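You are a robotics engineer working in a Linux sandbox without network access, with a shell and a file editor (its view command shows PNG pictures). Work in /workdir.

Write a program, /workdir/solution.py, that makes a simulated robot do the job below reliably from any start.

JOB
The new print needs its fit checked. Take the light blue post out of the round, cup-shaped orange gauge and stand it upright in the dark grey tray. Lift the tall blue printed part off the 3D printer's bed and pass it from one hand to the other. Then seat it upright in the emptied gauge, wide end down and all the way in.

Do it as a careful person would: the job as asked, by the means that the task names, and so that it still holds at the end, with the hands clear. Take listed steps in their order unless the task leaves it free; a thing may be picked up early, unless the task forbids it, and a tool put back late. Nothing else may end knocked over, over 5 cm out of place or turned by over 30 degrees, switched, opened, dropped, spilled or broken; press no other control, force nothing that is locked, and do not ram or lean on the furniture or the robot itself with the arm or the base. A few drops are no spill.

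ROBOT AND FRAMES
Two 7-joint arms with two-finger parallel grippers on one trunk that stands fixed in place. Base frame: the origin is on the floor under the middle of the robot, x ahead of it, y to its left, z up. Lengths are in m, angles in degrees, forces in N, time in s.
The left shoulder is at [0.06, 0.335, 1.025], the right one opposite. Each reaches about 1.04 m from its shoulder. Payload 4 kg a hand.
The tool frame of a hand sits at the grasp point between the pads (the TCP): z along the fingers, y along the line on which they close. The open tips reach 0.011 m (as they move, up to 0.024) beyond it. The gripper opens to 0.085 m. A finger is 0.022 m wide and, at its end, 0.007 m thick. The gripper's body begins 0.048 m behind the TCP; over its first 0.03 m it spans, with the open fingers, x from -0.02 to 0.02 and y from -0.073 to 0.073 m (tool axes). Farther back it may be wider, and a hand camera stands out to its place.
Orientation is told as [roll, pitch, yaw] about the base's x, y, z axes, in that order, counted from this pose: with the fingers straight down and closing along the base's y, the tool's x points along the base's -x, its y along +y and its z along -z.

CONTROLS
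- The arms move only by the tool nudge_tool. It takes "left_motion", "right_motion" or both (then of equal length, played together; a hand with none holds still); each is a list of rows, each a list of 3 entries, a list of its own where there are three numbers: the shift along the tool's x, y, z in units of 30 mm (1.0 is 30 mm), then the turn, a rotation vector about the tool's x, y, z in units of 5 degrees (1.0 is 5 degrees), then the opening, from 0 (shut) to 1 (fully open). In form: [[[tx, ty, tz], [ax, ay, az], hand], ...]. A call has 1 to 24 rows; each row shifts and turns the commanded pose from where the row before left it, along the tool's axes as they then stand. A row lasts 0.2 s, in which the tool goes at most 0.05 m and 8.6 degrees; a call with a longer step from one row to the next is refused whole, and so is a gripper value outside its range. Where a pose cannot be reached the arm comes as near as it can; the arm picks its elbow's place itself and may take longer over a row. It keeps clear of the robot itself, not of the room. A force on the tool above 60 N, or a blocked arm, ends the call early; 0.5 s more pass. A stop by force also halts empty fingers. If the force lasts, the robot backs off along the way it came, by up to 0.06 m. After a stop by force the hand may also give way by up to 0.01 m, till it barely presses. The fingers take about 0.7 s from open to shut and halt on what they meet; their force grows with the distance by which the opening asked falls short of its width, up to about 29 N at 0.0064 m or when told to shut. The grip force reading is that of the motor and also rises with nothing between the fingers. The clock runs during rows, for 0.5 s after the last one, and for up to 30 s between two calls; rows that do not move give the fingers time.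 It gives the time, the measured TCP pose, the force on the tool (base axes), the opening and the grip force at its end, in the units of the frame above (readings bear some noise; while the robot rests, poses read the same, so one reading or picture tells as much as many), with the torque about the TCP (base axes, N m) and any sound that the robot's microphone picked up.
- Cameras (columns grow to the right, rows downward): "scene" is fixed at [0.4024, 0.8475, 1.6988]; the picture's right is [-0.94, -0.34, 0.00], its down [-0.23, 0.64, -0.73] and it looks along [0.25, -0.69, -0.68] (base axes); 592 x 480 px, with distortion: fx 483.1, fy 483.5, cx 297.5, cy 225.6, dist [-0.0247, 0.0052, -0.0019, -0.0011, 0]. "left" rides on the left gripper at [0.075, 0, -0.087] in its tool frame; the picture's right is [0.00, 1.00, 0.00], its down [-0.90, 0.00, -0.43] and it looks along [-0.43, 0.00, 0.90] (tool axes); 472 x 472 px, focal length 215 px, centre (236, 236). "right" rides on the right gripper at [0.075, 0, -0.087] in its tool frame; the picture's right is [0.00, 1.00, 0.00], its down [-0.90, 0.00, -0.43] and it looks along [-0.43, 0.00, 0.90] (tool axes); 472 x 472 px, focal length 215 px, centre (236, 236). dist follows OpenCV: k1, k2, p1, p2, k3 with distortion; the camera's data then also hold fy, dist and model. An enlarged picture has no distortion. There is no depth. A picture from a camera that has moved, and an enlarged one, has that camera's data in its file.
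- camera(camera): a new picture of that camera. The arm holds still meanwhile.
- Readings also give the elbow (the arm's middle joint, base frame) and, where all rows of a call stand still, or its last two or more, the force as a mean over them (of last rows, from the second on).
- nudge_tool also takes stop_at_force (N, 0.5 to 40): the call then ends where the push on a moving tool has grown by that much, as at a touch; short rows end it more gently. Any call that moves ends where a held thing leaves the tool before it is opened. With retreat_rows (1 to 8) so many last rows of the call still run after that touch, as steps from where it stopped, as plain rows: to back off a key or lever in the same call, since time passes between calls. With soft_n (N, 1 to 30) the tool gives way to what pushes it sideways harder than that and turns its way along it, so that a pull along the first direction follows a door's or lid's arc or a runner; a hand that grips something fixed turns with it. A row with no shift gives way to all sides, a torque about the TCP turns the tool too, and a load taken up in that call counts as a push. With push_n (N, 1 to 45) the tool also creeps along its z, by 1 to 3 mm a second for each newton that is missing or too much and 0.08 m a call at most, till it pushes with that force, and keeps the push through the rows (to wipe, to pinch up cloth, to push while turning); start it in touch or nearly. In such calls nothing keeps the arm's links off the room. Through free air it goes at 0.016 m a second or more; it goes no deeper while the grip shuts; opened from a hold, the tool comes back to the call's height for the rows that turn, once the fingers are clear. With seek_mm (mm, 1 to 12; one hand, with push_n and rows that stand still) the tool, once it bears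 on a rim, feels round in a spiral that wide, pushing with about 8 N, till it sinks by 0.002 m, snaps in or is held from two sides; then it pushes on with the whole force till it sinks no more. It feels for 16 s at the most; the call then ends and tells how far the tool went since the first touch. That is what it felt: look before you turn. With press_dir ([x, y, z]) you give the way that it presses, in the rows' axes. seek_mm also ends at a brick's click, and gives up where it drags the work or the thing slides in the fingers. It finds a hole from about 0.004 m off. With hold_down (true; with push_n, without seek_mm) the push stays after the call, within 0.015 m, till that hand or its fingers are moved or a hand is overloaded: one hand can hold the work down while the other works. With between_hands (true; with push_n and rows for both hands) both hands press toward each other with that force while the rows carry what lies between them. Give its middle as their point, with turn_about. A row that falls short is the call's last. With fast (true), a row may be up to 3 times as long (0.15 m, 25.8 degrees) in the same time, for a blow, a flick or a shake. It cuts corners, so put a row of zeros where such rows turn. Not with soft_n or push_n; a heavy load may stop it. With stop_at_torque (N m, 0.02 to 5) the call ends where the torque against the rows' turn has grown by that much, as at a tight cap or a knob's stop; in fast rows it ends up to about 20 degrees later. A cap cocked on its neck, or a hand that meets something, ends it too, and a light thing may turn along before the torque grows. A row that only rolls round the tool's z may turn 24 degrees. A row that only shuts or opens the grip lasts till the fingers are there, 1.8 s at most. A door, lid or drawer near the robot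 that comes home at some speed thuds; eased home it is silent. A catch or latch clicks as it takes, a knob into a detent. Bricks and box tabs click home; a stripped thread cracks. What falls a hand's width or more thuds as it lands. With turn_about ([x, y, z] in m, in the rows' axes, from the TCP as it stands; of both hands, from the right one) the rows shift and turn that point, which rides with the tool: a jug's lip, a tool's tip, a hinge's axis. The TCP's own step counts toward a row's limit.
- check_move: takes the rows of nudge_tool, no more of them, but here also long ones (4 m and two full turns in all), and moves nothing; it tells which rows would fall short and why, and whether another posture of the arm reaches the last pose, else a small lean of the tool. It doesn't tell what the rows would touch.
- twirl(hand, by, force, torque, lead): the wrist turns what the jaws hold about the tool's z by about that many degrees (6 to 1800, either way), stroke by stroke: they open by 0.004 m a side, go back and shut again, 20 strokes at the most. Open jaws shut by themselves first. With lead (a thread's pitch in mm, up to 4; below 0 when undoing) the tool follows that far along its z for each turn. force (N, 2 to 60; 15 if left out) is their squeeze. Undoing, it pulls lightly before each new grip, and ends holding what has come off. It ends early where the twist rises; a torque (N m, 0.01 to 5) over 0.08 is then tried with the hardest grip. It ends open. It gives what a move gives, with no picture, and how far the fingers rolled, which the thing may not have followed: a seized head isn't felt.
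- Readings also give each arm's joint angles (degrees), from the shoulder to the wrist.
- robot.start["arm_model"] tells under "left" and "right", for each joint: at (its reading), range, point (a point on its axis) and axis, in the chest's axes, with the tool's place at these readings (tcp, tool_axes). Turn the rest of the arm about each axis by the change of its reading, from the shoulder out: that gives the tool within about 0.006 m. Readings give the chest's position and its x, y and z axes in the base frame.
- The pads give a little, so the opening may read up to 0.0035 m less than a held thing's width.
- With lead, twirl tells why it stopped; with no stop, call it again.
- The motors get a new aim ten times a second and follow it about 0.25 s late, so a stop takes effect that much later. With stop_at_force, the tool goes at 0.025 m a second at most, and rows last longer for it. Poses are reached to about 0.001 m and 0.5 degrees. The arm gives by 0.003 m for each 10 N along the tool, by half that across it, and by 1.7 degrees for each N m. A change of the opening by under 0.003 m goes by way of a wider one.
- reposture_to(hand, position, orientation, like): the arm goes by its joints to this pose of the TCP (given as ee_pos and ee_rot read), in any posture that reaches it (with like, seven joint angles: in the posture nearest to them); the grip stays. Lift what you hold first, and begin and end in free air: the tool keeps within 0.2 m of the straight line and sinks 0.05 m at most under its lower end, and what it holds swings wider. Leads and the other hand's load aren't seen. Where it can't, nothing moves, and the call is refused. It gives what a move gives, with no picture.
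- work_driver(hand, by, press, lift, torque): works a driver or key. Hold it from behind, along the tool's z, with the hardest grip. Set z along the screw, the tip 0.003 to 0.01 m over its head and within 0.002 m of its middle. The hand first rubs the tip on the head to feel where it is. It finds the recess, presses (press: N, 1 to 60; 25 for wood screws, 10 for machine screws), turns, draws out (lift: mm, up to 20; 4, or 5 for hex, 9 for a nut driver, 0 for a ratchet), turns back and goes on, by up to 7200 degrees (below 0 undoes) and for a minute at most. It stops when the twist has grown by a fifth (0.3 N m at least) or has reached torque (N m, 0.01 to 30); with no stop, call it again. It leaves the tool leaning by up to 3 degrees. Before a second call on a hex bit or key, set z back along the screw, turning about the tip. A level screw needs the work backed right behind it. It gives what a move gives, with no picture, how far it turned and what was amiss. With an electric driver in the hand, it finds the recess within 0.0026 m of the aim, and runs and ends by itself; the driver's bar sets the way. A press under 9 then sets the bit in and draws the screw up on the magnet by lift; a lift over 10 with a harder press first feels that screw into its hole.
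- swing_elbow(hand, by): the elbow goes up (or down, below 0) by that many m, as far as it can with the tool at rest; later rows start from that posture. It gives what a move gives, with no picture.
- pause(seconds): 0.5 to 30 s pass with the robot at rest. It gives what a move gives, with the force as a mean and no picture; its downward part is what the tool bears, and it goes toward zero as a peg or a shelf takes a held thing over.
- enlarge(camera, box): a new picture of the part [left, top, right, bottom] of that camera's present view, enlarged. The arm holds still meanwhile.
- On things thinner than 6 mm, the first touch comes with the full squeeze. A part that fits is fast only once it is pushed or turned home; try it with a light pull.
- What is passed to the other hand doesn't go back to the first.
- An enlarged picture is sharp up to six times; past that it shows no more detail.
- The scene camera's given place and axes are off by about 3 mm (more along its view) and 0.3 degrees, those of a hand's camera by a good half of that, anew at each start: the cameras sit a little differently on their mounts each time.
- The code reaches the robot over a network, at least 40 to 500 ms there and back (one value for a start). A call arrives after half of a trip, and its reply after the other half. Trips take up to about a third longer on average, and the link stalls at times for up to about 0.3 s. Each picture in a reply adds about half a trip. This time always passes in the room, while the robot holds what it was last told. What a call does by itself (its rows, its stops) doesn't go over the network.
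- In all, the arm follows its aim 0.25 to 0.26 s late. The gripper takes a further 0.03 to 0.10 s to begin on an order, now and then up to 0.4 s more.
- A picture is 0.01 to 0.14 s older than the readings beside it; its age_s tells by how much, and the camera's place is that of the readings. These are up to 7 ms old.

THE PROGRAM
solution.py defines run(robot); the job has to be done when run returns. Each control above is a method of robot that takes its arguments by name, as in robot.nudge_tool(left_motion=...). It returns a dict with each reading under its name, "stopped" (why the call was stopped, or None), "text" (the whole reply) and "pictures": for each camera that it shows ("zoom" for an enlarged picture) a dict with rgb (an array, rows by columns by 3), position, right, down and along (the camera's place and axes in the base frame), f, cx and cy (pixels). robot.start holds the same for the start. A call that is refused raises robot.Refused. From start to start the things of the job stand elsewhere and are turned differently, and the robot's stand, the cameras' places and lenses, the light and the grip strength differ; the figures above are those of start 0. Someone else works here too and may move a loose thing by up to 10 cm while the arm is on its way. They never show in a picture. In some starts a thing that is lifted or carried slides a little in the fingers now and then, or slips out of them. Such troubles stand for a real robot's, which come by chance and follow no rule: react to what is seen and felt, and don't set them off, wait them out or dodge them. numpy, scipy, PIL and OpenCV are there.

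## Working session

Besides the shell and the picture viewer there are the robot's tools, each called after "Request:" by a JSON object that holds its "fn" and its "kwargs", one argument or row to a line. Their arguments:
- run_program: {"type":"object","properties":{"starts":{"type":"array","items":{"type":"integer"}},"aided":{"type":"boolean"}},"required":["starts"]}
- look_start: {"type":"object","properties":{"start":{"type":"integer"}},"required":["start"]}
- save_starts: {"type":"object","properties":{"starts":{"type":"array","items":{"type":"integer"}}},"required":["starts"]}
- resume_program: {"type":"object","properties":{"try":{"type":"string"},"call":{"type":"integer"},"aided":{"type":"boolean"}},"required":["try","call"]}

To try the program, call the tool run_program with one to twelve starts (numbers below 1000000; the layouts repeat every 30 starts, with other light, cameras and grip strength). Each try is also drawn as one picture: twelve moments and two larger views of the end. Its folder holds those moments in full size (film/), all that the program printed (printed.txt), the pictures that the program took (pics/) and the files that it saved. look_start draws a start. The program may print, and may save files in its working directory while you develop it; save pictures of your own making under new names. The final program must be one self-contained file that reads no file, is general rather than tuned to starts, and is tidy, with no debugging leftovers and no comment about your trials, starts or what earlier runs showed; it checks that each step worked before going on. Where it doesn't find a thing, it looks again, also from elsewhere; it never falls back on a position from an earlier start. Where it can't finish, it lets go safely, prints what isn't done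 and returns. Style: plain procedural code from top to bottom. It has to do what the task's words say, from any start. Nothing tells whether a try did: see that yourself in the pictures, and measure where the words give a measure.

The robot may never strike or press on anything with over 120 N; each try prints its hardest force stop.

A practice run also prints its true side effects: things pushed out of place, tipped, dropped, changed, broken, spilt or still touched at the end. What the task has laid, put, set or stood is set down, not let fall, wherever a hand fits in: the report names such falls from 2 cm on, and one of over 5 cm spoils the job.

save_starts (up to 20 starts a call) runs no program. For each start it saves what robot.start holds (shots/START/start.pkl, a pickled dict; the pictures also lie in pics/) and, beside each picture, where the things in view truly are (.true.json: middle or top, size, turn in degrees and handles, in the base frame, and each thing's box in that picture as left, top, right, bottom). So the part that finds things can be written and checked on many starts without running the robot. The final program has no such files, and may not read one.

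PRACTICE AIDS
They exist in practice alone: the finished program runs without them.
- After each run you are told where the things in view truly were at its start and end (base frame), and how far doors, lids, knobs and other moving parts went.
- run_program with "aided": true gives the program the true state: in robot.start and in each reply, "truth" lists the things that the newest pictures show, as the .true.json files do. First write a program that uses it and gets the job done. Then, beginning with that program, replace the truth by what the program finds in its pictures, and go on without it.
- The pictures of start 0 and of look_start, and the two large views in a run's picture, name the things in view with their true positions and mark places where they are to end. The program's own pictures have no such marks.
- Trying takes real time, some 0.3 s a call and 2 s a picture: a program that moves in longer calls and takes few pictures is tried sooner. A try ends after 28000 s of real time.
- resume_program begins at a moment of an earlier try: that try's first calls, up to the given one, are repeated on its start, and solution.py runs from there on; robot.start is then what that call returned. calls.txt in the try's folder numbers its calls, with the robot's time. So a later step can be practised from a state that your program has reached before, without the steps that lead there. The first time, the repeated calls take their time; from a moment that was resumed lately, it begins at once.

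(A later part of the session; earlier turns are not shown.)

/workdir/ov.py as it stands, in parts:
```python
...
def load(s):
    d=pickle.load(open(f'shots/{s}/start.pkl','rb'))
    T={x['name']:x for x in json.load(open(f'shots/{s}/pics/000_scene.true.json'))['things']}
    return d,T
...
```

Request:
{"fn": "run_program", "kwargs": {
  "starts": [1068,1069,1070,1071,1072,1073,1074,1075,1076,1077,1078,1079],
  "aided": false
}}

```text
start 1068: the program ran to its end; ended at 163 s after 197 calls; force stops 0; side effects: none; picture: runs/042_start1068/film.png
truly, at the start (base frame, m): light blue printed post middle [0.564, 0.211, 0.975], turned 45.0 degrees; finished parts tray middle [0.707, 0.442, 0.914], turned 148.0 degrees; blue printed part middle [0.917, 0.021, 1.058], turned 45.0 degrees; orange flange gauge middle [0.564, 0.211, 0.915], turned 45.0 degrees; near touch panel middle [0.294, 0.579, 0.919], turned 49.0 degrees
truly, at the end (base frame, m): light blue printed post middle [0.702, 0.449, 0.973], turned 79.0 degrees; finished parts tray middle [0.707, 0.443, 0.914], turned 148.0 degrees; blue printed part middle [0.568, 0.21, 0.975], turned 14.0 degrees; orange flange gauge middle [0.568, 0.21, 0.915], turned 44.0 degrees; laptop middle [0.598, -0.26, 0.91], turned 45.0 degrees; rubber stamp middle [0.3, -0.378, 0.939], turned 45.0 degrees; near touch panel middle [0.294, 0.579, 0.919], turned 49.0 degrees
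truly, parts that move: print bed slides from 0 (shut) to 170 (open) mm: 0 at the start, 0 to 0 on the way, 0 at the end; left airtight box clip turns from 0 (shut) to 95 (open) degrees: 0 at the start, 0 to 0 on the way, 0 at the end; gantry cable chain slides from 0 (shut) to 85 (open) mm: 0 at the start, 0 to 0 on the way, 0 at the end; print head slides from 0 (shut) to 110 (open) mm: 0 at the start, 0 to 0 on the way, 0 at the end; printer gantry slides from 0 (shut) to 168 (open) mm: 0 at the start, 0 to 0.1 on the way, 0.1 at the end; bed cable chain slides from 0 (shut) to 85 (open) mm: 0 at the start, 0 to 0 on the way, 0 at the end; head cable chain slides from 0 (shut) to 55 (open) mm: 0 at the start, 0 to 0 on the way, 0 at the end
The post stands in the tray and the part is seated in the gauge.

start 1069: the program ran to its end; ended at 238 s after 242 calls; force stops 0; side effects: none; picture: runs/042_start1069/film.png
truly, at the start (base frame, m): light blue printed post middle [0.655, 0.23, 0.975], turned 45.0 degrees; finished parts tray middle [0.691, 0.535, 0.914], turned 67.0 degrees; blue printed part middle [0.988, 0.021, 1.058], turned 45.0 degrees; orange flange gauge middle [0.655, 0.23, 0.915], turned 45.0 degrees; near touch panel middle [0.365, 0.579, 0.919], turned 49.0 degrees; rubber stamp middle [0.371, -0.378, 0.939], turned 45.0 degrees
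truly, at the end (base frame, m): light blue printed post middle [0.69, 0.543, 0.973], turned 93.0 degrees; finished parts tray middle [0.691, 0.535, 0.914], turned 67.0 degrees; blue printed part middle [0.653, 0.238, 0.975], turned 15.0 degrees; orange flange gauge middle [0.653, 0.238, 0.915], turned 46.0 degrees; laptop middle [0.668, -0.26, 0.91], turned 45.0 degrees; rubber stamp middle [0.371, -0.378, 0.939], turned 45.0 degrees; near touch panel middle [0.365, 0.579, 0.919], turned 49.0 degrees
truly, parts that move: print bed slides from 0 (shut) to 170 (open) mm: 0 at the start, 0 to 0 on the way, 0 at the end; left airtight box clip turns from 0 (shut) to 95 (open) degrees: 0 at the start, 0 to 0 on the way, 0 at the end; near touch panel stop button slides from 0 (shut) to 5 (open) mm: -0 at the start, -0 to -0 on the way, -0 at the end; right airtight box clip turns from 0 (shut) to 95 (open) degrees: 0 at the start, 0 to 0 on the way, 0 at the end; far touch panel stop button slides from 0 (shut) to 5 (open) mm: -0 at the start, -0 to -0 on the way, -0 at the end; gantry cable chain slides from 0 (shut) to 85 (open) mm: 0 at the start, 0 to 0.1 on the way, 0.1 at the end; print head slides from 0 (shut) to 110 (open) mm: 0 at the start, 0 to 0 on the way, 0 at the end; printer gantry slides from 0 (shut) to 168 (open) mm: 0 at the start, 0 to 0.2 on the way, 0.2 at the end
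Trying to pass the part from hand to hand: the part has slid to the tips of the left fingers
The post stands in the tray and the part is seated in the gauge.

start 1070: the program ran to its end; ended at 224 s after 165 calls; force stops 0; side effects: none; picture: runs/042_start1070/film.png
truly, at the start (base frame, m): light blue printed post middle [0.596, 0.172, 0.975], turned 45.0 degrees; finished parts tray middle [0.745, 0.289, 0.914], turned 65.0 degrees; blue printed part middle [0.952, -0.015, 1.058], turned 45.0 degrees; orange flange gauge middle [0.596, 0.172, 0.915], turned 45.0 degrees; rubber stamp middle [0.336, -0.414, 0.939], turned 45.0 degrees; laptop middle [0.633, -0.296, 0.91], turned 45.0 degrees; near touch panel middle [0.329, 0.544, 0.919], turned 49.0 degrees
truly, at the end (base frame, m): light blue printed post middle [0.741, 0.29, 0.973], turned 68.0 degrees; finished parts tray middle [0.745, 0.289, 0.914], turned 65.0 degrees; blue printed part middle [0.593, 0.176, 0.975], turned 9.0 degrees; orange flange gauge middle [0.593, 0.176, 0.915], turned 44.0 degrees; laptop middle [0.633, -0.296, 0.91], turned 45.0 degrees; near touch panel middle [0.329, 0.544, 0.919], turned 49.0 degrees; rubber stamp middle [0.336, -0.414, 0.939], turned 45.0 degrees
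truly, parts that move: print bed slides from 0 (shut) to 170 (open) mm: 0 at the start, 0 to 0 on the way, 0 at the end; left airtight box clip turns from 0 (shut) to 95 (open) degrees: 0 at the start, 0 to 0 on the way, 0 at the end; gantry cable chain slides from 0 (shut) to 85 (open) mm: 0 at the start, 0 to 0.1 on the way, 0.1 at the end; bed cable chain slides from 0 (shut) to 85 (open) mm: 0 at the start, 0 to 0 on the way, 0 at the end; print head slides from 0 (shut) to 110 (open) mm: 0 at the start, 0 to 0 on the way, 0 at the end; printer gantry slides from 0 (shut) to 168 (open) mm: 0 at the start, 0 to 0.1 on the way, 0.1 at the end; head cable chain slides from 0 (shut) to 55 (open) mm: 0 at the start, 0 to 0 on the way, 0 at the end
The post stands in the tray and the part is seated in the gauge.

start 1071: the program ran to its end; ended at 194 s after 167 calls; force stops 0; side effects: none; picture: runs/042_start1071/film.png
truly, at the start (base frame, m): light blue printed post middle [0.686, 0.262, 0.975], turned 45.0 degrees; finished parts tray middle [0.781, 0.497, 0.914], turned -68.0 degrees; blue printed part middle [0.988, 0.021, 1.058], turned 45.0 degrees; orange flange gauge middle [0.687, 0.262, 0.915], turned 45.0 degrees; laptop middle [0.668, -0.26, 0.91], turned 45.0 degrees; rubber stamp middle [0.371, -0.378, 0.939], turned 45.0 degrees
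truly, at the end (base frame, m): light blue printed post middle [0.786, 0.5, 0.973], turned 74.0 degrees; finished parts tray middle [0.781, 0.497, 0.914], turned -68.0 degrees; blue printed part middle [0.686, 0.267, 0.975], turned 9.0 degrees; orange flange gauge middle [0.686, 0.267, 0.915], turned 45.0 degrees; laptop middle [0.668, -0.26, 0.91], turned 45.0 degrees; rubber stamp middle [0.371, -0.378, 0.939], turned 45.0 degrees; near touch panel middle [0.365, 0.579, 0.919], turned 49.0 degrees
truly, parts that move: print bed slides from 0 (shut) to 170 (open) mm: 0 at the start, 0 to 0 on the way, -0 at the end; bed cable chain slides from 0 (shut) to 85 (open) mm: 0 at the start, 0 to 0 on the way, -0 at the end; gantry cable chain slides from 0 (shut) to 85 (open) mm: 0 at the start, 0 to 0.1 on the way, 0.1 at the end; left airtight box clip turns from 0 (shut) to 95 (open) degrees: 0 at the start, 0 to 0 on the way, 0 at the end; near touch panel stop button slides from 0 (shut) to 5 (open) mm: -0 at the start, -0 to -0 on the way, -0 at the end; print head slides from 0 (shut) to 110 (open) mm: 0 at the start, 0 to 0 on the way, 0 at the end; printer gantry slides from 0 (shut) to 168 (open) mm: 0 at the start, 0 to 0.1 on the way, 0.1 at the end; head cable chain slides from 0 (shut) to 55 (open) mm: 0 at the start, 0 to 0 on the way, 0 at the end
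The post stands in the tray and the part is seated in the gauge.

start 1072: the program ran to its end; ended at 196 s after 167 calls; force stops 0; side effects: none; picture: runs/042_start1072/film.png
truly, at the start (base frame, m): light blue printed post middle [0.615, 0.191, 0.975], turned 45.0 degrees; finished parts tray middle [0.859, 0.368, 0.914], turned -52.0 degrees; blue printed part middle [0.952, -0.015, 1.058], turned 45.0 degrees; orange flange gauge middle [0.615, 0.191, 0.915], turned 45.0 degrees; rubber stamp middle [0.336, -0.414, 0.939], turned 45.0 degrees; laptop middle [0.633, -0.296, 0.91], turned 45.0 degrees
truly, at the end (base frame, m): light blue printed post middle [0.867, 0.372, 0.973], turned 72.0 degrees; finished parts tray middle [0.859, 0.368, 0.914], turned -52.0 degrees; blue printed part middle [0.611, 0.195, 0.975], turned 12.0 degrees; orange flange gauge middle [0.611, 0.195, 0.915], turned 45.0 degrees; laptop middle [0.633, -0.296, 0.91], turned 45.0 degrees; near touch panel middle [0.329, 0.544, 0.919], turned 49.0 degrees; rubber stamp middle [0.336, -0.414, 0.939], turned 45.0 degrees
truly, parts that move: print bed slides from 0 (shut) to 170 (open) mm: 0 at the start, 0 to 0 on the way, -0 at the end; left airtight box clip turns from 0 (shut) to 95 (open) degrees: 0 at the start, 0 to 0 on the way, 0 at the end; gantry cable chain slides from 0 (shut) to 85 (open) mm: 0 at the start, 0 to 0.1 on the way, 0.1 at the end; bed cable chain slides from 0 (shut) to 85 (open) mm: 0 at the start, 0 to 0 on the way, -0 at the end; print head slides from 0 (shut) to 110 (open) mm: 0 at the start, 0 to 0 on the way, 0 at the end; printer gantry slides from 0 (shut) to 168 (open) mm: 0 at the start, 0 to 0.1 on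 the way, 0.1 at the end; head cable chain slides from 0 (shut) to 55 (open) mm: 0 at the start, 0 to 0 on the way, 0 at the end
The post stands in the tray and the part is seated in the gauge.

start 1073: the program ran to its end; ended at 155 s after 169 calls; force stops 0; side effects: none; picture: runs/042_start1073/film.png
truly, at the start (base frame, m): light blue printed post middle [0.58, 0.156, 0.975], turned 45.0 degrees; finished parts tray middle [0.739, 0.347, 0.914], turned -72.0 degrees; blue printed part middle [0.952, -0.015, 1.058], turned 45.0 degrees; orange flange gauge middle [0.581, 0.156, 0.915], turned 45.0 degrees; rubber stamp middle [0.336, -0.414, 0.939], turned 45.0 degrees; laptop middle [0.633, -0.296, 0.91], turned 45.0 degrees
truly, at the end (base frame, m): light blue printed post middle [0.75, 0.346, 0.973], turned 74.0 degrees; finished parts tray middle [0.739, 0.347, 0.914], turned -72.0 degrees; blue printed part middle [0.575, 0.163, 0.975], turned 9.0 degrees; orange flange gauge middle [0.575, 0.163, 0.915], turned 45.0 degrees; laptop middle [0.633, -0.296, 0.91], turned 45.0 degrees; near touch panel middle [0.329, 0.544, 0.919], turned 49.0 degrees; rubber stamp middle [0.336, -0.414, 0.939], turned 45.0 degrees
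truly, parts that move: left airtight box clip turns from 0 (shut) to 95 (open) degrees: 0 at the start, 0 to 0 on the way, 0 at the end; print bed slides from 0 (shut) to 170 (open) mm: 0 at the start, 0 to 0 on the way, 0 at the end; gantry cable chain slides from 0 (shut) to 85 (open) mm: 0 at the start, 0 to 0.1 on the way, 0.1 at the end; bed cable chain slides from 0 (shut) to 85 (open) mm: 0 at the start, 0 to 0 on the way, 0 at the end; near touch panel stop button slides from 0 (shut) to 5 (open) mm: -0 at the start, -0 to -0 on the way, -0 at the end; print head slides from 0 (shut) to 110 (open) mm: 0 at the start, 0 to 0 on the way, 0 at the end; printer gantry slides from 0 (shut) to 168 (open) mm: 0 at the start, 0 to 0.1 on the way, 0.1 at the end; head cable chain slides from 0 (shut) to 55 (open) mm: 0 at the start, 0 to 0 on the way, 0 at the end
The post stands in the tray and the part is seated in the gauge.

start 1074: the program ran to its end; ended at 160 s after 161 calls; force stops 0; side effects: none; picture: runs/042_start1074/film.png
truly, at the start (base frame, m): light blue printed post middle [0.729, 0.261, 0.975], turned 45.0 degrees; finished parts tray middle [0.887, 0.343, 0.914], turned 62.0 degrees; blue printed part middle [0.952, -0.015, 1.058], turned 45.0 degrees; orange flange gauge middle [0.729, 0.261, 0.915], turned 45.0 degrees; rubber stamp middle [0.336, -0.414, 0.939], turned 45.0 degrees; laptop middle [0.633, -0.296, 0.91], turned 45.0 degrees
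truly, at the end (base frame, m): light blue printed post middle [0.892, 0.341, 0.973], turned 62.0 degrees; finished parts tray middle [0.887, 0.343, 0.914], turned 62.0 degrees; blue printed part middle [0.725, 0.265, 0.975], turned 6.0 degrees; orange flange gauge middle [0.725, 0.265, 0.915], turned 46.0 degrees; laptop middle [0.633, -0.296, 0.91], turned 45.0 degrees; near touch panel middle [0.329, 0.544, 0.919], turned 49.0 degrees; rubber stamp middle [0.336, -0.414, 0.939], turned 45.0 degrees
truly, parts that move: print bed slides from 0 (shut) to 170 (open) mm: 0 at the start, 0 to 0 on the way, 0 at the end; gantry cable chain slides from 0 (shut) to 85 (open) mm: 0 at the start, 0 to 0 on the way, 0 at the end; bed cable chain slides from 0 (shut) to 85 (open) mm: 0 at the start, 0 to 0 on the way, 0 at the end; left airtight box clip turns from 0 (shut) to 95 (open) degrees: 0 at the start, 0 to 0 on the way, 0 at the end; print head slides from 0 (shut) to 110 (open) mm: 0 at the start, 0 to 0 on the way, 0 at the end; printer gantry slides from 0 (shut) to 168 (open) mm: 0 at the start, 0 to 0.1 on the way, 0.1 at the end; head cable chain slides from 0 (shut) to 55 (open) mm: 0 at the start, 0 to 0 on the way, 0 at the end; near touch panel stop button slides from 0 (shut) to 5 (open) mm: -0 at the start, -0 to -0 on the way, -0 at the end
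The post stands in the tray and the part is seated in the gauge.

start 1075: the program ran to its end; ended at 160 s after 177 calls; force stops 0; side effects: none; picture: runs/042_start1075/film.png
truly, at the start (base frame, m): light blue printed post middle [0.564, 0.281, 0.975], turned 45.0 degrees; finished parts tray middle [0.842, 0.581, 0.914], turned 56.0 degrees; blue printed part middle [0.882, 0.056, 1.058], turned 45.0 degrees; orange flange gauge middle [0.564, 0.281, 0.915], turned 45.0 degrees; laptop middle [0.562, -0.225, 0.91], turned 45.0 degrees; near touch panel middle [0.259, 0.615, 0.919], turned 49.0 degrees
truly, at the end (base frame, m): light blue printed post middle [0.843, 0.582, 0.973], turned 79.0 degrees; finished parts tray middle [0.842, 0.581, 0.914], turned 56.0 degrees; blue printed part middle [0.558, 0.288, 0.975], turned 22.0 degrees; orange flange gauge middle [0.558, 0.288, 0.915], turned 45.0 degrees; laptop middle [0.562, -0.225, 0.91], turned 45.0 degrees; rubber stamp middle [0.265, -0.343, 0.939], turned 45.0 degrees; laptop lid middle [0.715, -0.378, 1.026], turned to 128.1 degrees (shut 0.0, open 135.0); job card middle [0.375, -0.431, 0.901], turned 135.0 degrees
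truly, parts that move: laptop lid turns from 0 (shut) to 135 (open) degrees: 128.1 at the start, 128.1 to 128.1 on the way, 128.1 at the end; print bed slides from 0 (shut) to 170 (open) mm: 0 at the start, 0 to 0 on the way, 0 at the end; bed cable chain slides from 0 (shut) to 85 (open) mm: 0 at the start, 0 to 0 on the way, 0 at the end; gantry cable chain slides from 0 (shut) to 85 (open) mm: 0 at the start, 0 to 0 on the way, 0 at the end; left airtight box clip turns from 0 (shut) to 95 (open) degrees: 0 at the start, 0 to 0 on the way, 0 at the end; right airtight box clip turns from 0 (shut) to 95 (open) degrees: 0 at the start, 0 to 0 on the way, 0 at the end; print head slides from 0 (shut) to 110 (open) mm: 0 at the start, 0 to 0 on the way, 0 at the end; printer gantry slides from 0 (shut) to 168 (open) mm: 0 at the start, 0 to 0.1 on the way, 0.1 at the end
The post stands in the tray and the part is seated in the gauge.

start 1076: the program ran to its end; ended at 279 s after 212 calls; force stops 0; side effects: none; picture: runs/042_start1076/film.png
truly, at the start (base frame, m): light blue printed post middle [0.614, 0.261, 0.975], turned 45.0 degrees; finished parts tray middle [0.698, 0.504, 0.914], turned -154.0 degrees; blue printed part middle [0.917, 0.021, 1.058], turned 45.0 degrees; orange flange gauge middle [0.615, 0.261, 0.915], turned 45.0 degrees; near touch panel middle [0.294, 0.579, 0.919], turned 49.0 degrees
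truly, at the end (base frame, m): light blue printed post middle [0.703, 0.505, 0.973], turned 77.0 degrees; finished parts tray middle [0.698, 0.504, 0.914], turned -154.0 degrees; blue printed part middle [0.61, 0.266, 0.975], turned -20.0 degrees; orange flange gauge middle [0.609, 0.266, 0.915], turned 45.0 degrees; laptop middle [0.598, -0.26, 0.91], turned 45.0 degrees; rubber stamp middle [0.3, -0.378, 0.939], turned 45.0 degrees; near touch panel middle [0.294, 0.579, 0.919], turned 49.0 degrees
truly, parts that move: print bed slides from 0 (shut) to 170 (open) mm: 0 at the start, 0 to 0.8 on the way, 0.8 at the end; bed cable chain slides from 0 (shut) to 85 (open) mm: 0 at the start, 0 to 0 on the way, 0 at the end; gantry cable chain slides from 0 (shut) to 85 (open) mm: 0 at the start, 0 to 0.1 on the way, 0.1 at the end; left airtight box clip turns from 0 (shut) to 95 (open) degrees: 0 at the start, 0 to 0 on the way, 0 at the end; print head slides from 0 (shut) to 110 (open) mm: 0 at the start, 0 to 0 on the way, 0 at the end; printer gantry slides from 0 (shut) to 168 (open) mm: 0 at the start, 0 to 0.1 on the way, 0.1 at the end; head cable chain slides from 0 (shut) to 55 (open) mm: 0 at the start, 0 to 0 on the way, 0 at the end
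Trying to pass the part from hand to hand: the part slipped out of the left hand
Trying to pass the part from hand to hand: the part slipped out of the left hand
The post stands in the tray and the part is seated in the gauge.

start 1077: the program ran to its end; ended at 255 s after 215 calls; force stops 0; side effects: none; picture: runs/042_start1077/film.png
truly, at the start (base frame, m): light blue printed post middle [0.708, 0.281, 0.975], turned 45.0 degrees; finished parts tray middle [0.67, 0.493, 0.914], turned -90.0 degrees; blue printed part middle [0.917, 0.021, 1.058], turned 45.0 degrees; orange flange gauge middle [0.709, 0.281, 0.915], turned 45.0 degrees; laptop middle [0.598, -0.26, 0.91], turned 45.0 degrees; rubber stamp middle [0.3, -0.378, 0.939], turned 45.0 degrees; near touch panel middle [0.294, 0.579, 0.919], turned 49.0 degrees
truly, at the end (base frame, m): light blue printed post middle [0.67, 0.497, 0.973], turned 75.0 degrees; finished parts tray middle [0.67, 0.493, 0.914], turned -90.0 degrees; blue printed part middle [0.703, 0.288, 0.975], turned -10.0 degrees; orange flange gauge middle [0.704, 0.288, 0.915], turned 45.0 degrees; laptop middle [0.598, -0.26, 0.91], turned 45.0 degrees; rubber stamp middle [0.3, -0.378, 0.939], turned 45.0 degrees; near touch panel middle [0.294, 0.579, 0.919], turned 49.0 degrees
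truly, parts that move: print bed slides from 0 (shut) to 170 (open) mm: 0 at the start, 0 to 0 on the way, 0 at the end; gantry cable chain slides from 0 (shut) to 85 (open) mm: 0 at the start, 0 to 0.1 on the way, 0.1 at the end; bed cable chain slides from 0 (shut) to 85 (open) mm: 0 at the start, 0 to 0 on the way, 0 at the end; print head slides from 0 (shut) to 110 (open) mm: 0 at the start, 0 to 0 on the way, 0 at the end; left airtight box clip turns from 0 (shut) to 95 (open) degrees: 0 at the start, 0 to 0 on the way, 0 at the end; printer gantry slides from 0 (shut) to 168 (open) mm: 0 at the start, 0 to 0.1 on the way, 0.1 at the end; head cable chain slides from 0 (shut) to 55 (open) mm: 0 at the start, 0 to 0 on the way, 0 at the end
Trying to pass the part from hand to hand: the part slipped out of the left hand
Trying to pass the part from hand to hand: the part slipped out of the left hand
The post stands in the tray and the part is seated in the gauge.

start 1078: the program ran to its end; ended at 141 s after 165 calls; force stops 0; side effects: none; picture: runs/042_start1078/film.png
truly, at the start (base frame, m): light blue printed post middle [0.607, 0.182, 0.975], turned 45.0 degrees; finished parts tray middle [0.673, 0.353, 0.914], turned 124.0 degrees; blue printed part middle [0.952, -0.015, 1.058], turned 45.0 degrees; orange flange gauge middle [0.607, 0.182, 0.915], turned 45.0 degrees; near touch panel middle [0.329, 0.544, 0.919], turned 49.0 degrees; rubber stamp middle [0.336, -0.414, 0.939], turned 45.0 degrees; laptop middle [0.633, -0.296, 0.91], turned 45.0 degrees
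truly, at the end (base frame, m): light blue printed post middle [0.675, 0.358, 0.973], turned 73.0 degrees; finished parts tray middle [0.673, 0.353, 0.914], turned 124.0 degrees; blue printed part middle [0.605, 0.189, 0.975], turned 9.0 degrees; orange flange gauge middle [0.605, 0.189, 0.915], turned 45.0 degrees; laptop middle [0.633, -0.296, 0.91], turned 45.0 degrees; near touch panel middle [0.329, 0.544, 0.919], turned 49.0 degrees; rubber stamp middle [0.336, -0.414, 0.939], turned 45.0 degrees
truly, parts that move: left airtight box clip turns from 0 (shut) to 95 (open) degrees: 0 at the start, 0 to 0 on the way, 0 at the end; print bed slides from 0 (shut) to 170 (open) mm: 0 at the start, 0 to 0 on the way, -0 at the end; near touch panel stop button slides from 0 (shut) to 5 (open) mm: -0 at the start, -0 to -0 on the way, -0 at the end; gantry cable chain slides from 0 (shut) to 85 (open) mm: 0 at the start, 0 to 0 on the way, 0 at the end; print head slides from 0 (shut) to 110 (open) mm: 0 at the start, 0 to 0 on the way, 0 at the end; printer gantry slides from 0 (shut) to 168 (open) mm: 0 at the start, 0 to 0.1 on the way, 0.1 at the end; bed cable chain slides from 0 (shut) to 85 (open) mm: 0 at the start, 0 to 0 on the way, -0 at the end; head cable chain slides from 0 (shut) to 55 (open) mm: 0 at the start, 0 to 0 on the way, 0 at the end
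The post stands in the tray and the part is seated in the gauge.

start 1079: the program ran to its end; ended at 189 s after 169 calls; force stops 0; side effects: none; picture: runs/042_start1079/film.png
truly, at the start (base frame, m): light blue printed post middle [0.681, 0.328, 0.975], turned 45.0 degrees; finished parts tray middle [0.796, 0.576, 0.914], turned -16.0 degrees; blue printed part middle [0.952, 0.056, 1.058], turned 45.0 degrees; orange flange gauge middle [0.682, 0.328, 0.915], turned 45.0 degrees; laptop middle [0.633, -0.225, 0.91], turned 45.0 degrees; near touch panel middle [0.329, 0.615, 0.919], turned 49.0 degrees
truly, at the end (base frame, m): light blue printed post middle [0.804, 0.574, 0.973], turned 74.0 degrees; finished parts tray middle [0.796, 0.576, 0.914], turned -16.0 degrees; blue printed part middle [0.678, 0.332, 0.975], turned 16.0 degrees; orange flange gauge middle [0.678, 0.332, 0.915], turned 43.0 degrees; laptop middle [0.633, -0.225, 0.91], turned 45.0 degrees; near touch panel middle [0.329, 0.615, 0.919], turned 49.0 degrees
truly, parts that move: near touch panel stop button slides from 0 (shut) to 5 (open) mm: -0 at the start, -0 to -0 on the way, -0 at the end; print bed slides from 0 (shut) to 170 (open) mm: 0 at the start, 0 to 0 on the way, 0 at the end; bed cable chain slides from 0 (shut) to 85 (open) mm: 0 at the start, 0 to 0 on the way, 0 at the end; gantry cable chain slides from 0 (shut) to 85 (open) mm: 0 at the start, 0 to 0.1 on the way, 0.1 at the end; left airtight box clip turns from 0 (shut) to 95 (open) degrees: 0 at the start, 0 to 0 on the way, 0 at the end; right airtight box clip turns from 0 (shut) to 95 (open) degrees: 0 at the start, 0 to 0 on the way, 0 at the end; print head slides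 from 0 (shut) to 110 (open) mm: 0 at the start, 0 to 0 on the way, 0 at the end; printer gantry slides from 0 (shut) to 168 (open) mm: 0 at the start, 0 to 0.1 on the way, 0.1 at the end
The post stands in the tray and the part is seated in the gauge.
```

View /workdir/runs/042_start1076/film.png

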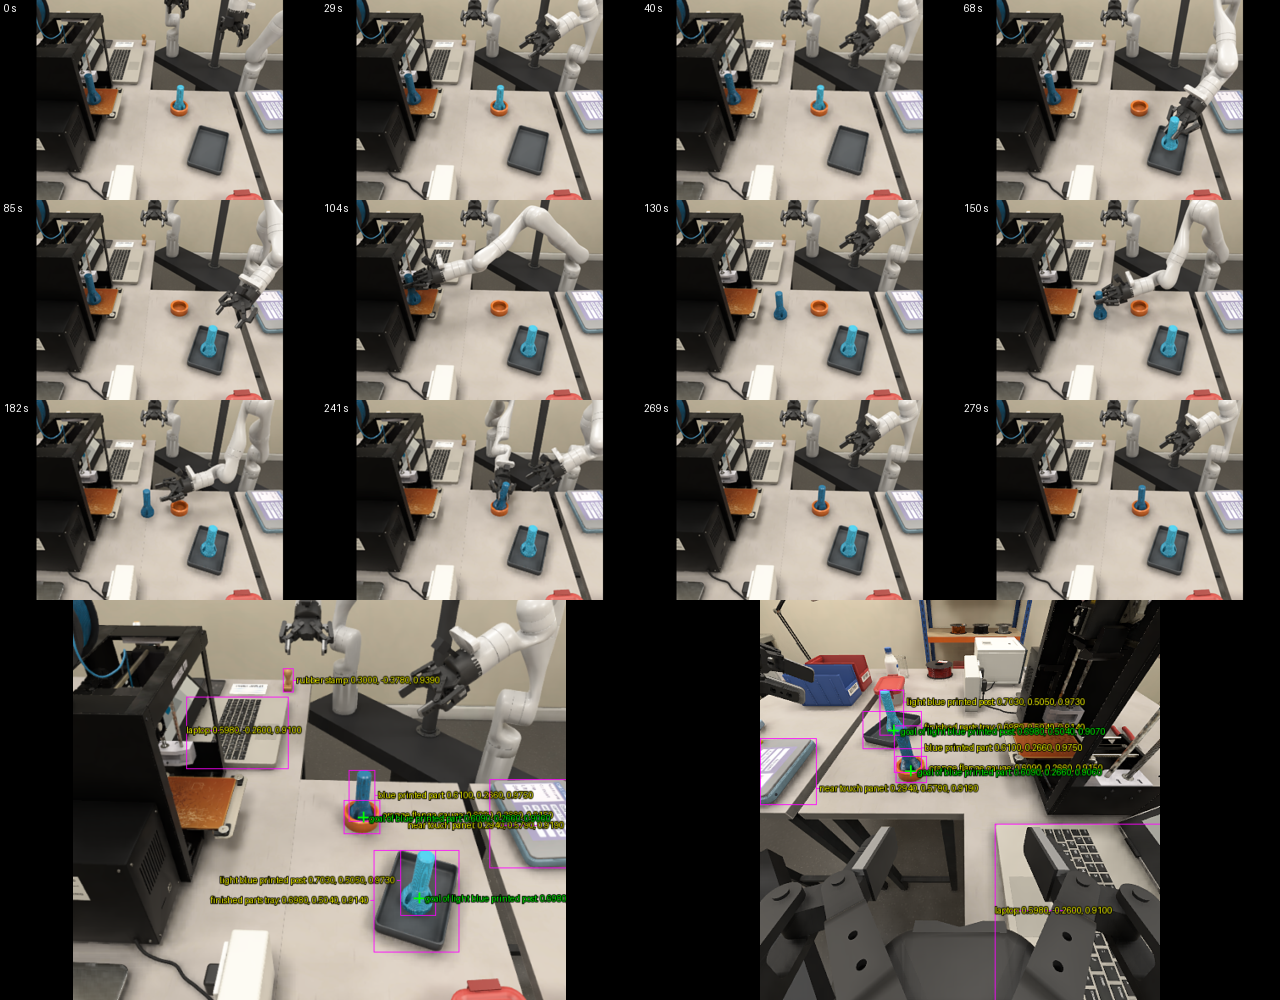

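View /workdir/runs/042_start1077/film.png

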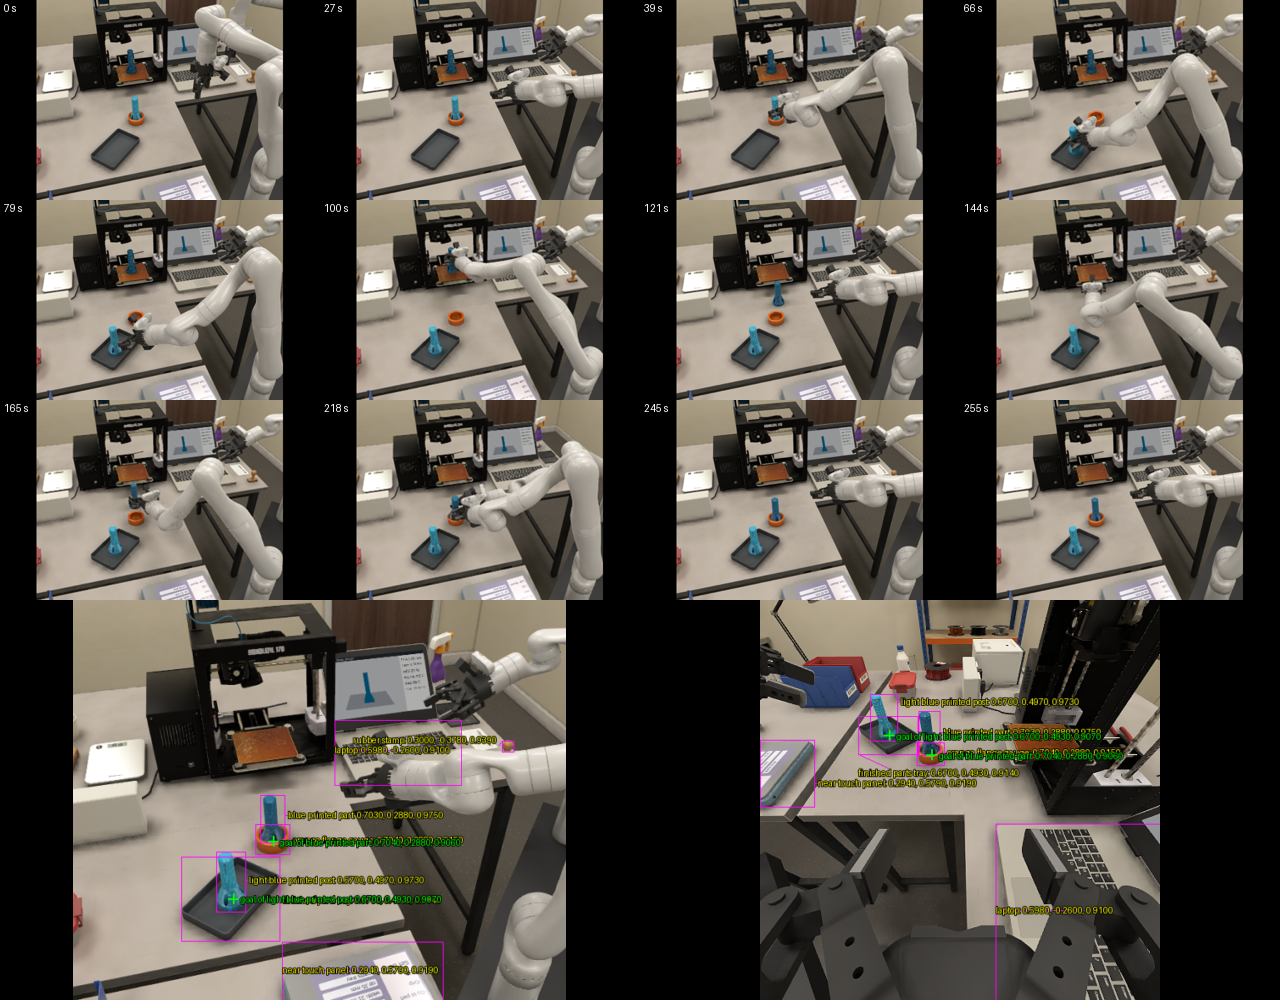

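```bash
cd /workdir && ls runs/042_start1076 && sed -n 55,135p runs/042_start1076/calls.txt | cut -c1-170
```

```text
calls.txt
film
film.png
pics
printed.txt
solution.py
55 82.8 s camera
56 83.3 s camera
57 83.9 s camera
58 84.7 s camera
59 85.2 s camera
60 85.8 s camera
61 88.7 s camera
62 89.3 s camera
63 89.9 s camera
64 92.0 s nudge_tool
65 92.4 s check_move
66 96.8 s nudge_tool
67 97.2 s camera
68 98.9 s nudge_tool
69 99.3 s camera
70 101.6 s nudge_tool
71 102.0 s camera
72 104.1 s nudge_tool
73 104.5 s camera
74 105.1 s camera
75 105.6 s camera
76 107.5 s check_move
77 109.8 s nudge_tool
78 110.1 s camera
79 112.0 s nudge_tool
80 112.3 s camera
81 114.2 s nudge_tool
82 114.6 s camera
83 117.0 s nudge_tool
84 117.4 s camera
85 119.1 s nudge_tool
86 119.5 s camera
87 121.2 s nudge_tool
88 122.2 s nudge_tool
89 124.3 s nudge_tool
90 126.2 s nudge_tool
91 126.6 s check_move
92 129.2 s nudge_tool
93 129.6 s camera
94 130.2 s camera
95 130.8 s camera
96 133.7 s camera
97 134.3 s camera
98 135.0 s camera
99 138.3 s nudge_tool
100 138.7 s check_move
101 142.3 s nudge_tool
102 142.7 s camera
103 144.6 s nudge_tool
104 145.0 s camera
105 147.4 s nudge_tool
106 147.7 s camera
107 149.8 s nudge_tool
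108 150.3 s camera
109 150.8 s camera
110 151.3 s camera
111 152.9 s check_move
112 155.4 s nudge_tool
113 155.8 s camera
114 158.2 s nudge_tool
115 159.7 s nudge_tool
116 161.7 s nudge_tool
117 163.8 s nudge_tool
118 164.2 s check_move
119 166.9 s nudge_tool
120 167.2 s camera
121 167.8 s camera
122 168.3 s camera
123 171.2 s camera
124 171.8 s camera
125 172.3 s camera
126 175.6 s nudge_tool
127 175.9 s check_move
128 179.3 s nudge_tool
129 179.8 s camera
130 181.8 s nudge_tool
131 182.2 s camera
132 184.6 s nudge_tool
133 185.0 s camera
134 187.3 s nudge_tool
135 187.7 s camera
```

```bash
cd /workdir && python3 - <<'E'
from PIL import Image, ImageDraw
import glob,json,os
fs=[f for f in sorted(glob.glob('runs/042_start1076/pics/*_left.png')) if 67<=int(os.path.basename(f)[:3])<=95][:10]
W=Image.new('RGB',(5*300,2*300))
for i,f in enumerate(fs):
    im=Image.open(f).convert('RGB').resize((300,300));ImageDraw.Draw(im).text((4,4),os.path.basename(f),fill='yellow')
    W.paste(im,(300*(i%5),300*(i//5)));print(os.path.basename(f),[round(x,4) for x in json.load(open(f[:-4]+'.json'))['position']])
W.save('dbg_1076.png')
E
```

```text
067_left.png [0.5901, 0.5132, 1.1453]
071_left.png [0.5901, 0.5132, 1.1453]
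076_left.png [0.7571, 0.1157, 1.2009]
078_left.png [0.8042, 0.0852, 1.1875]
080_left.png [0.8564, 0.0565, 1.1767]
084_left.png [0.8562, 0.0564, 1.177]
088_left.png [0.8575, 0.055, 1.2065]
091_left.png [0.8319, 0.0851, 1.2075]
093_left.png [0.8066, 0.1145, 1.2071]
```

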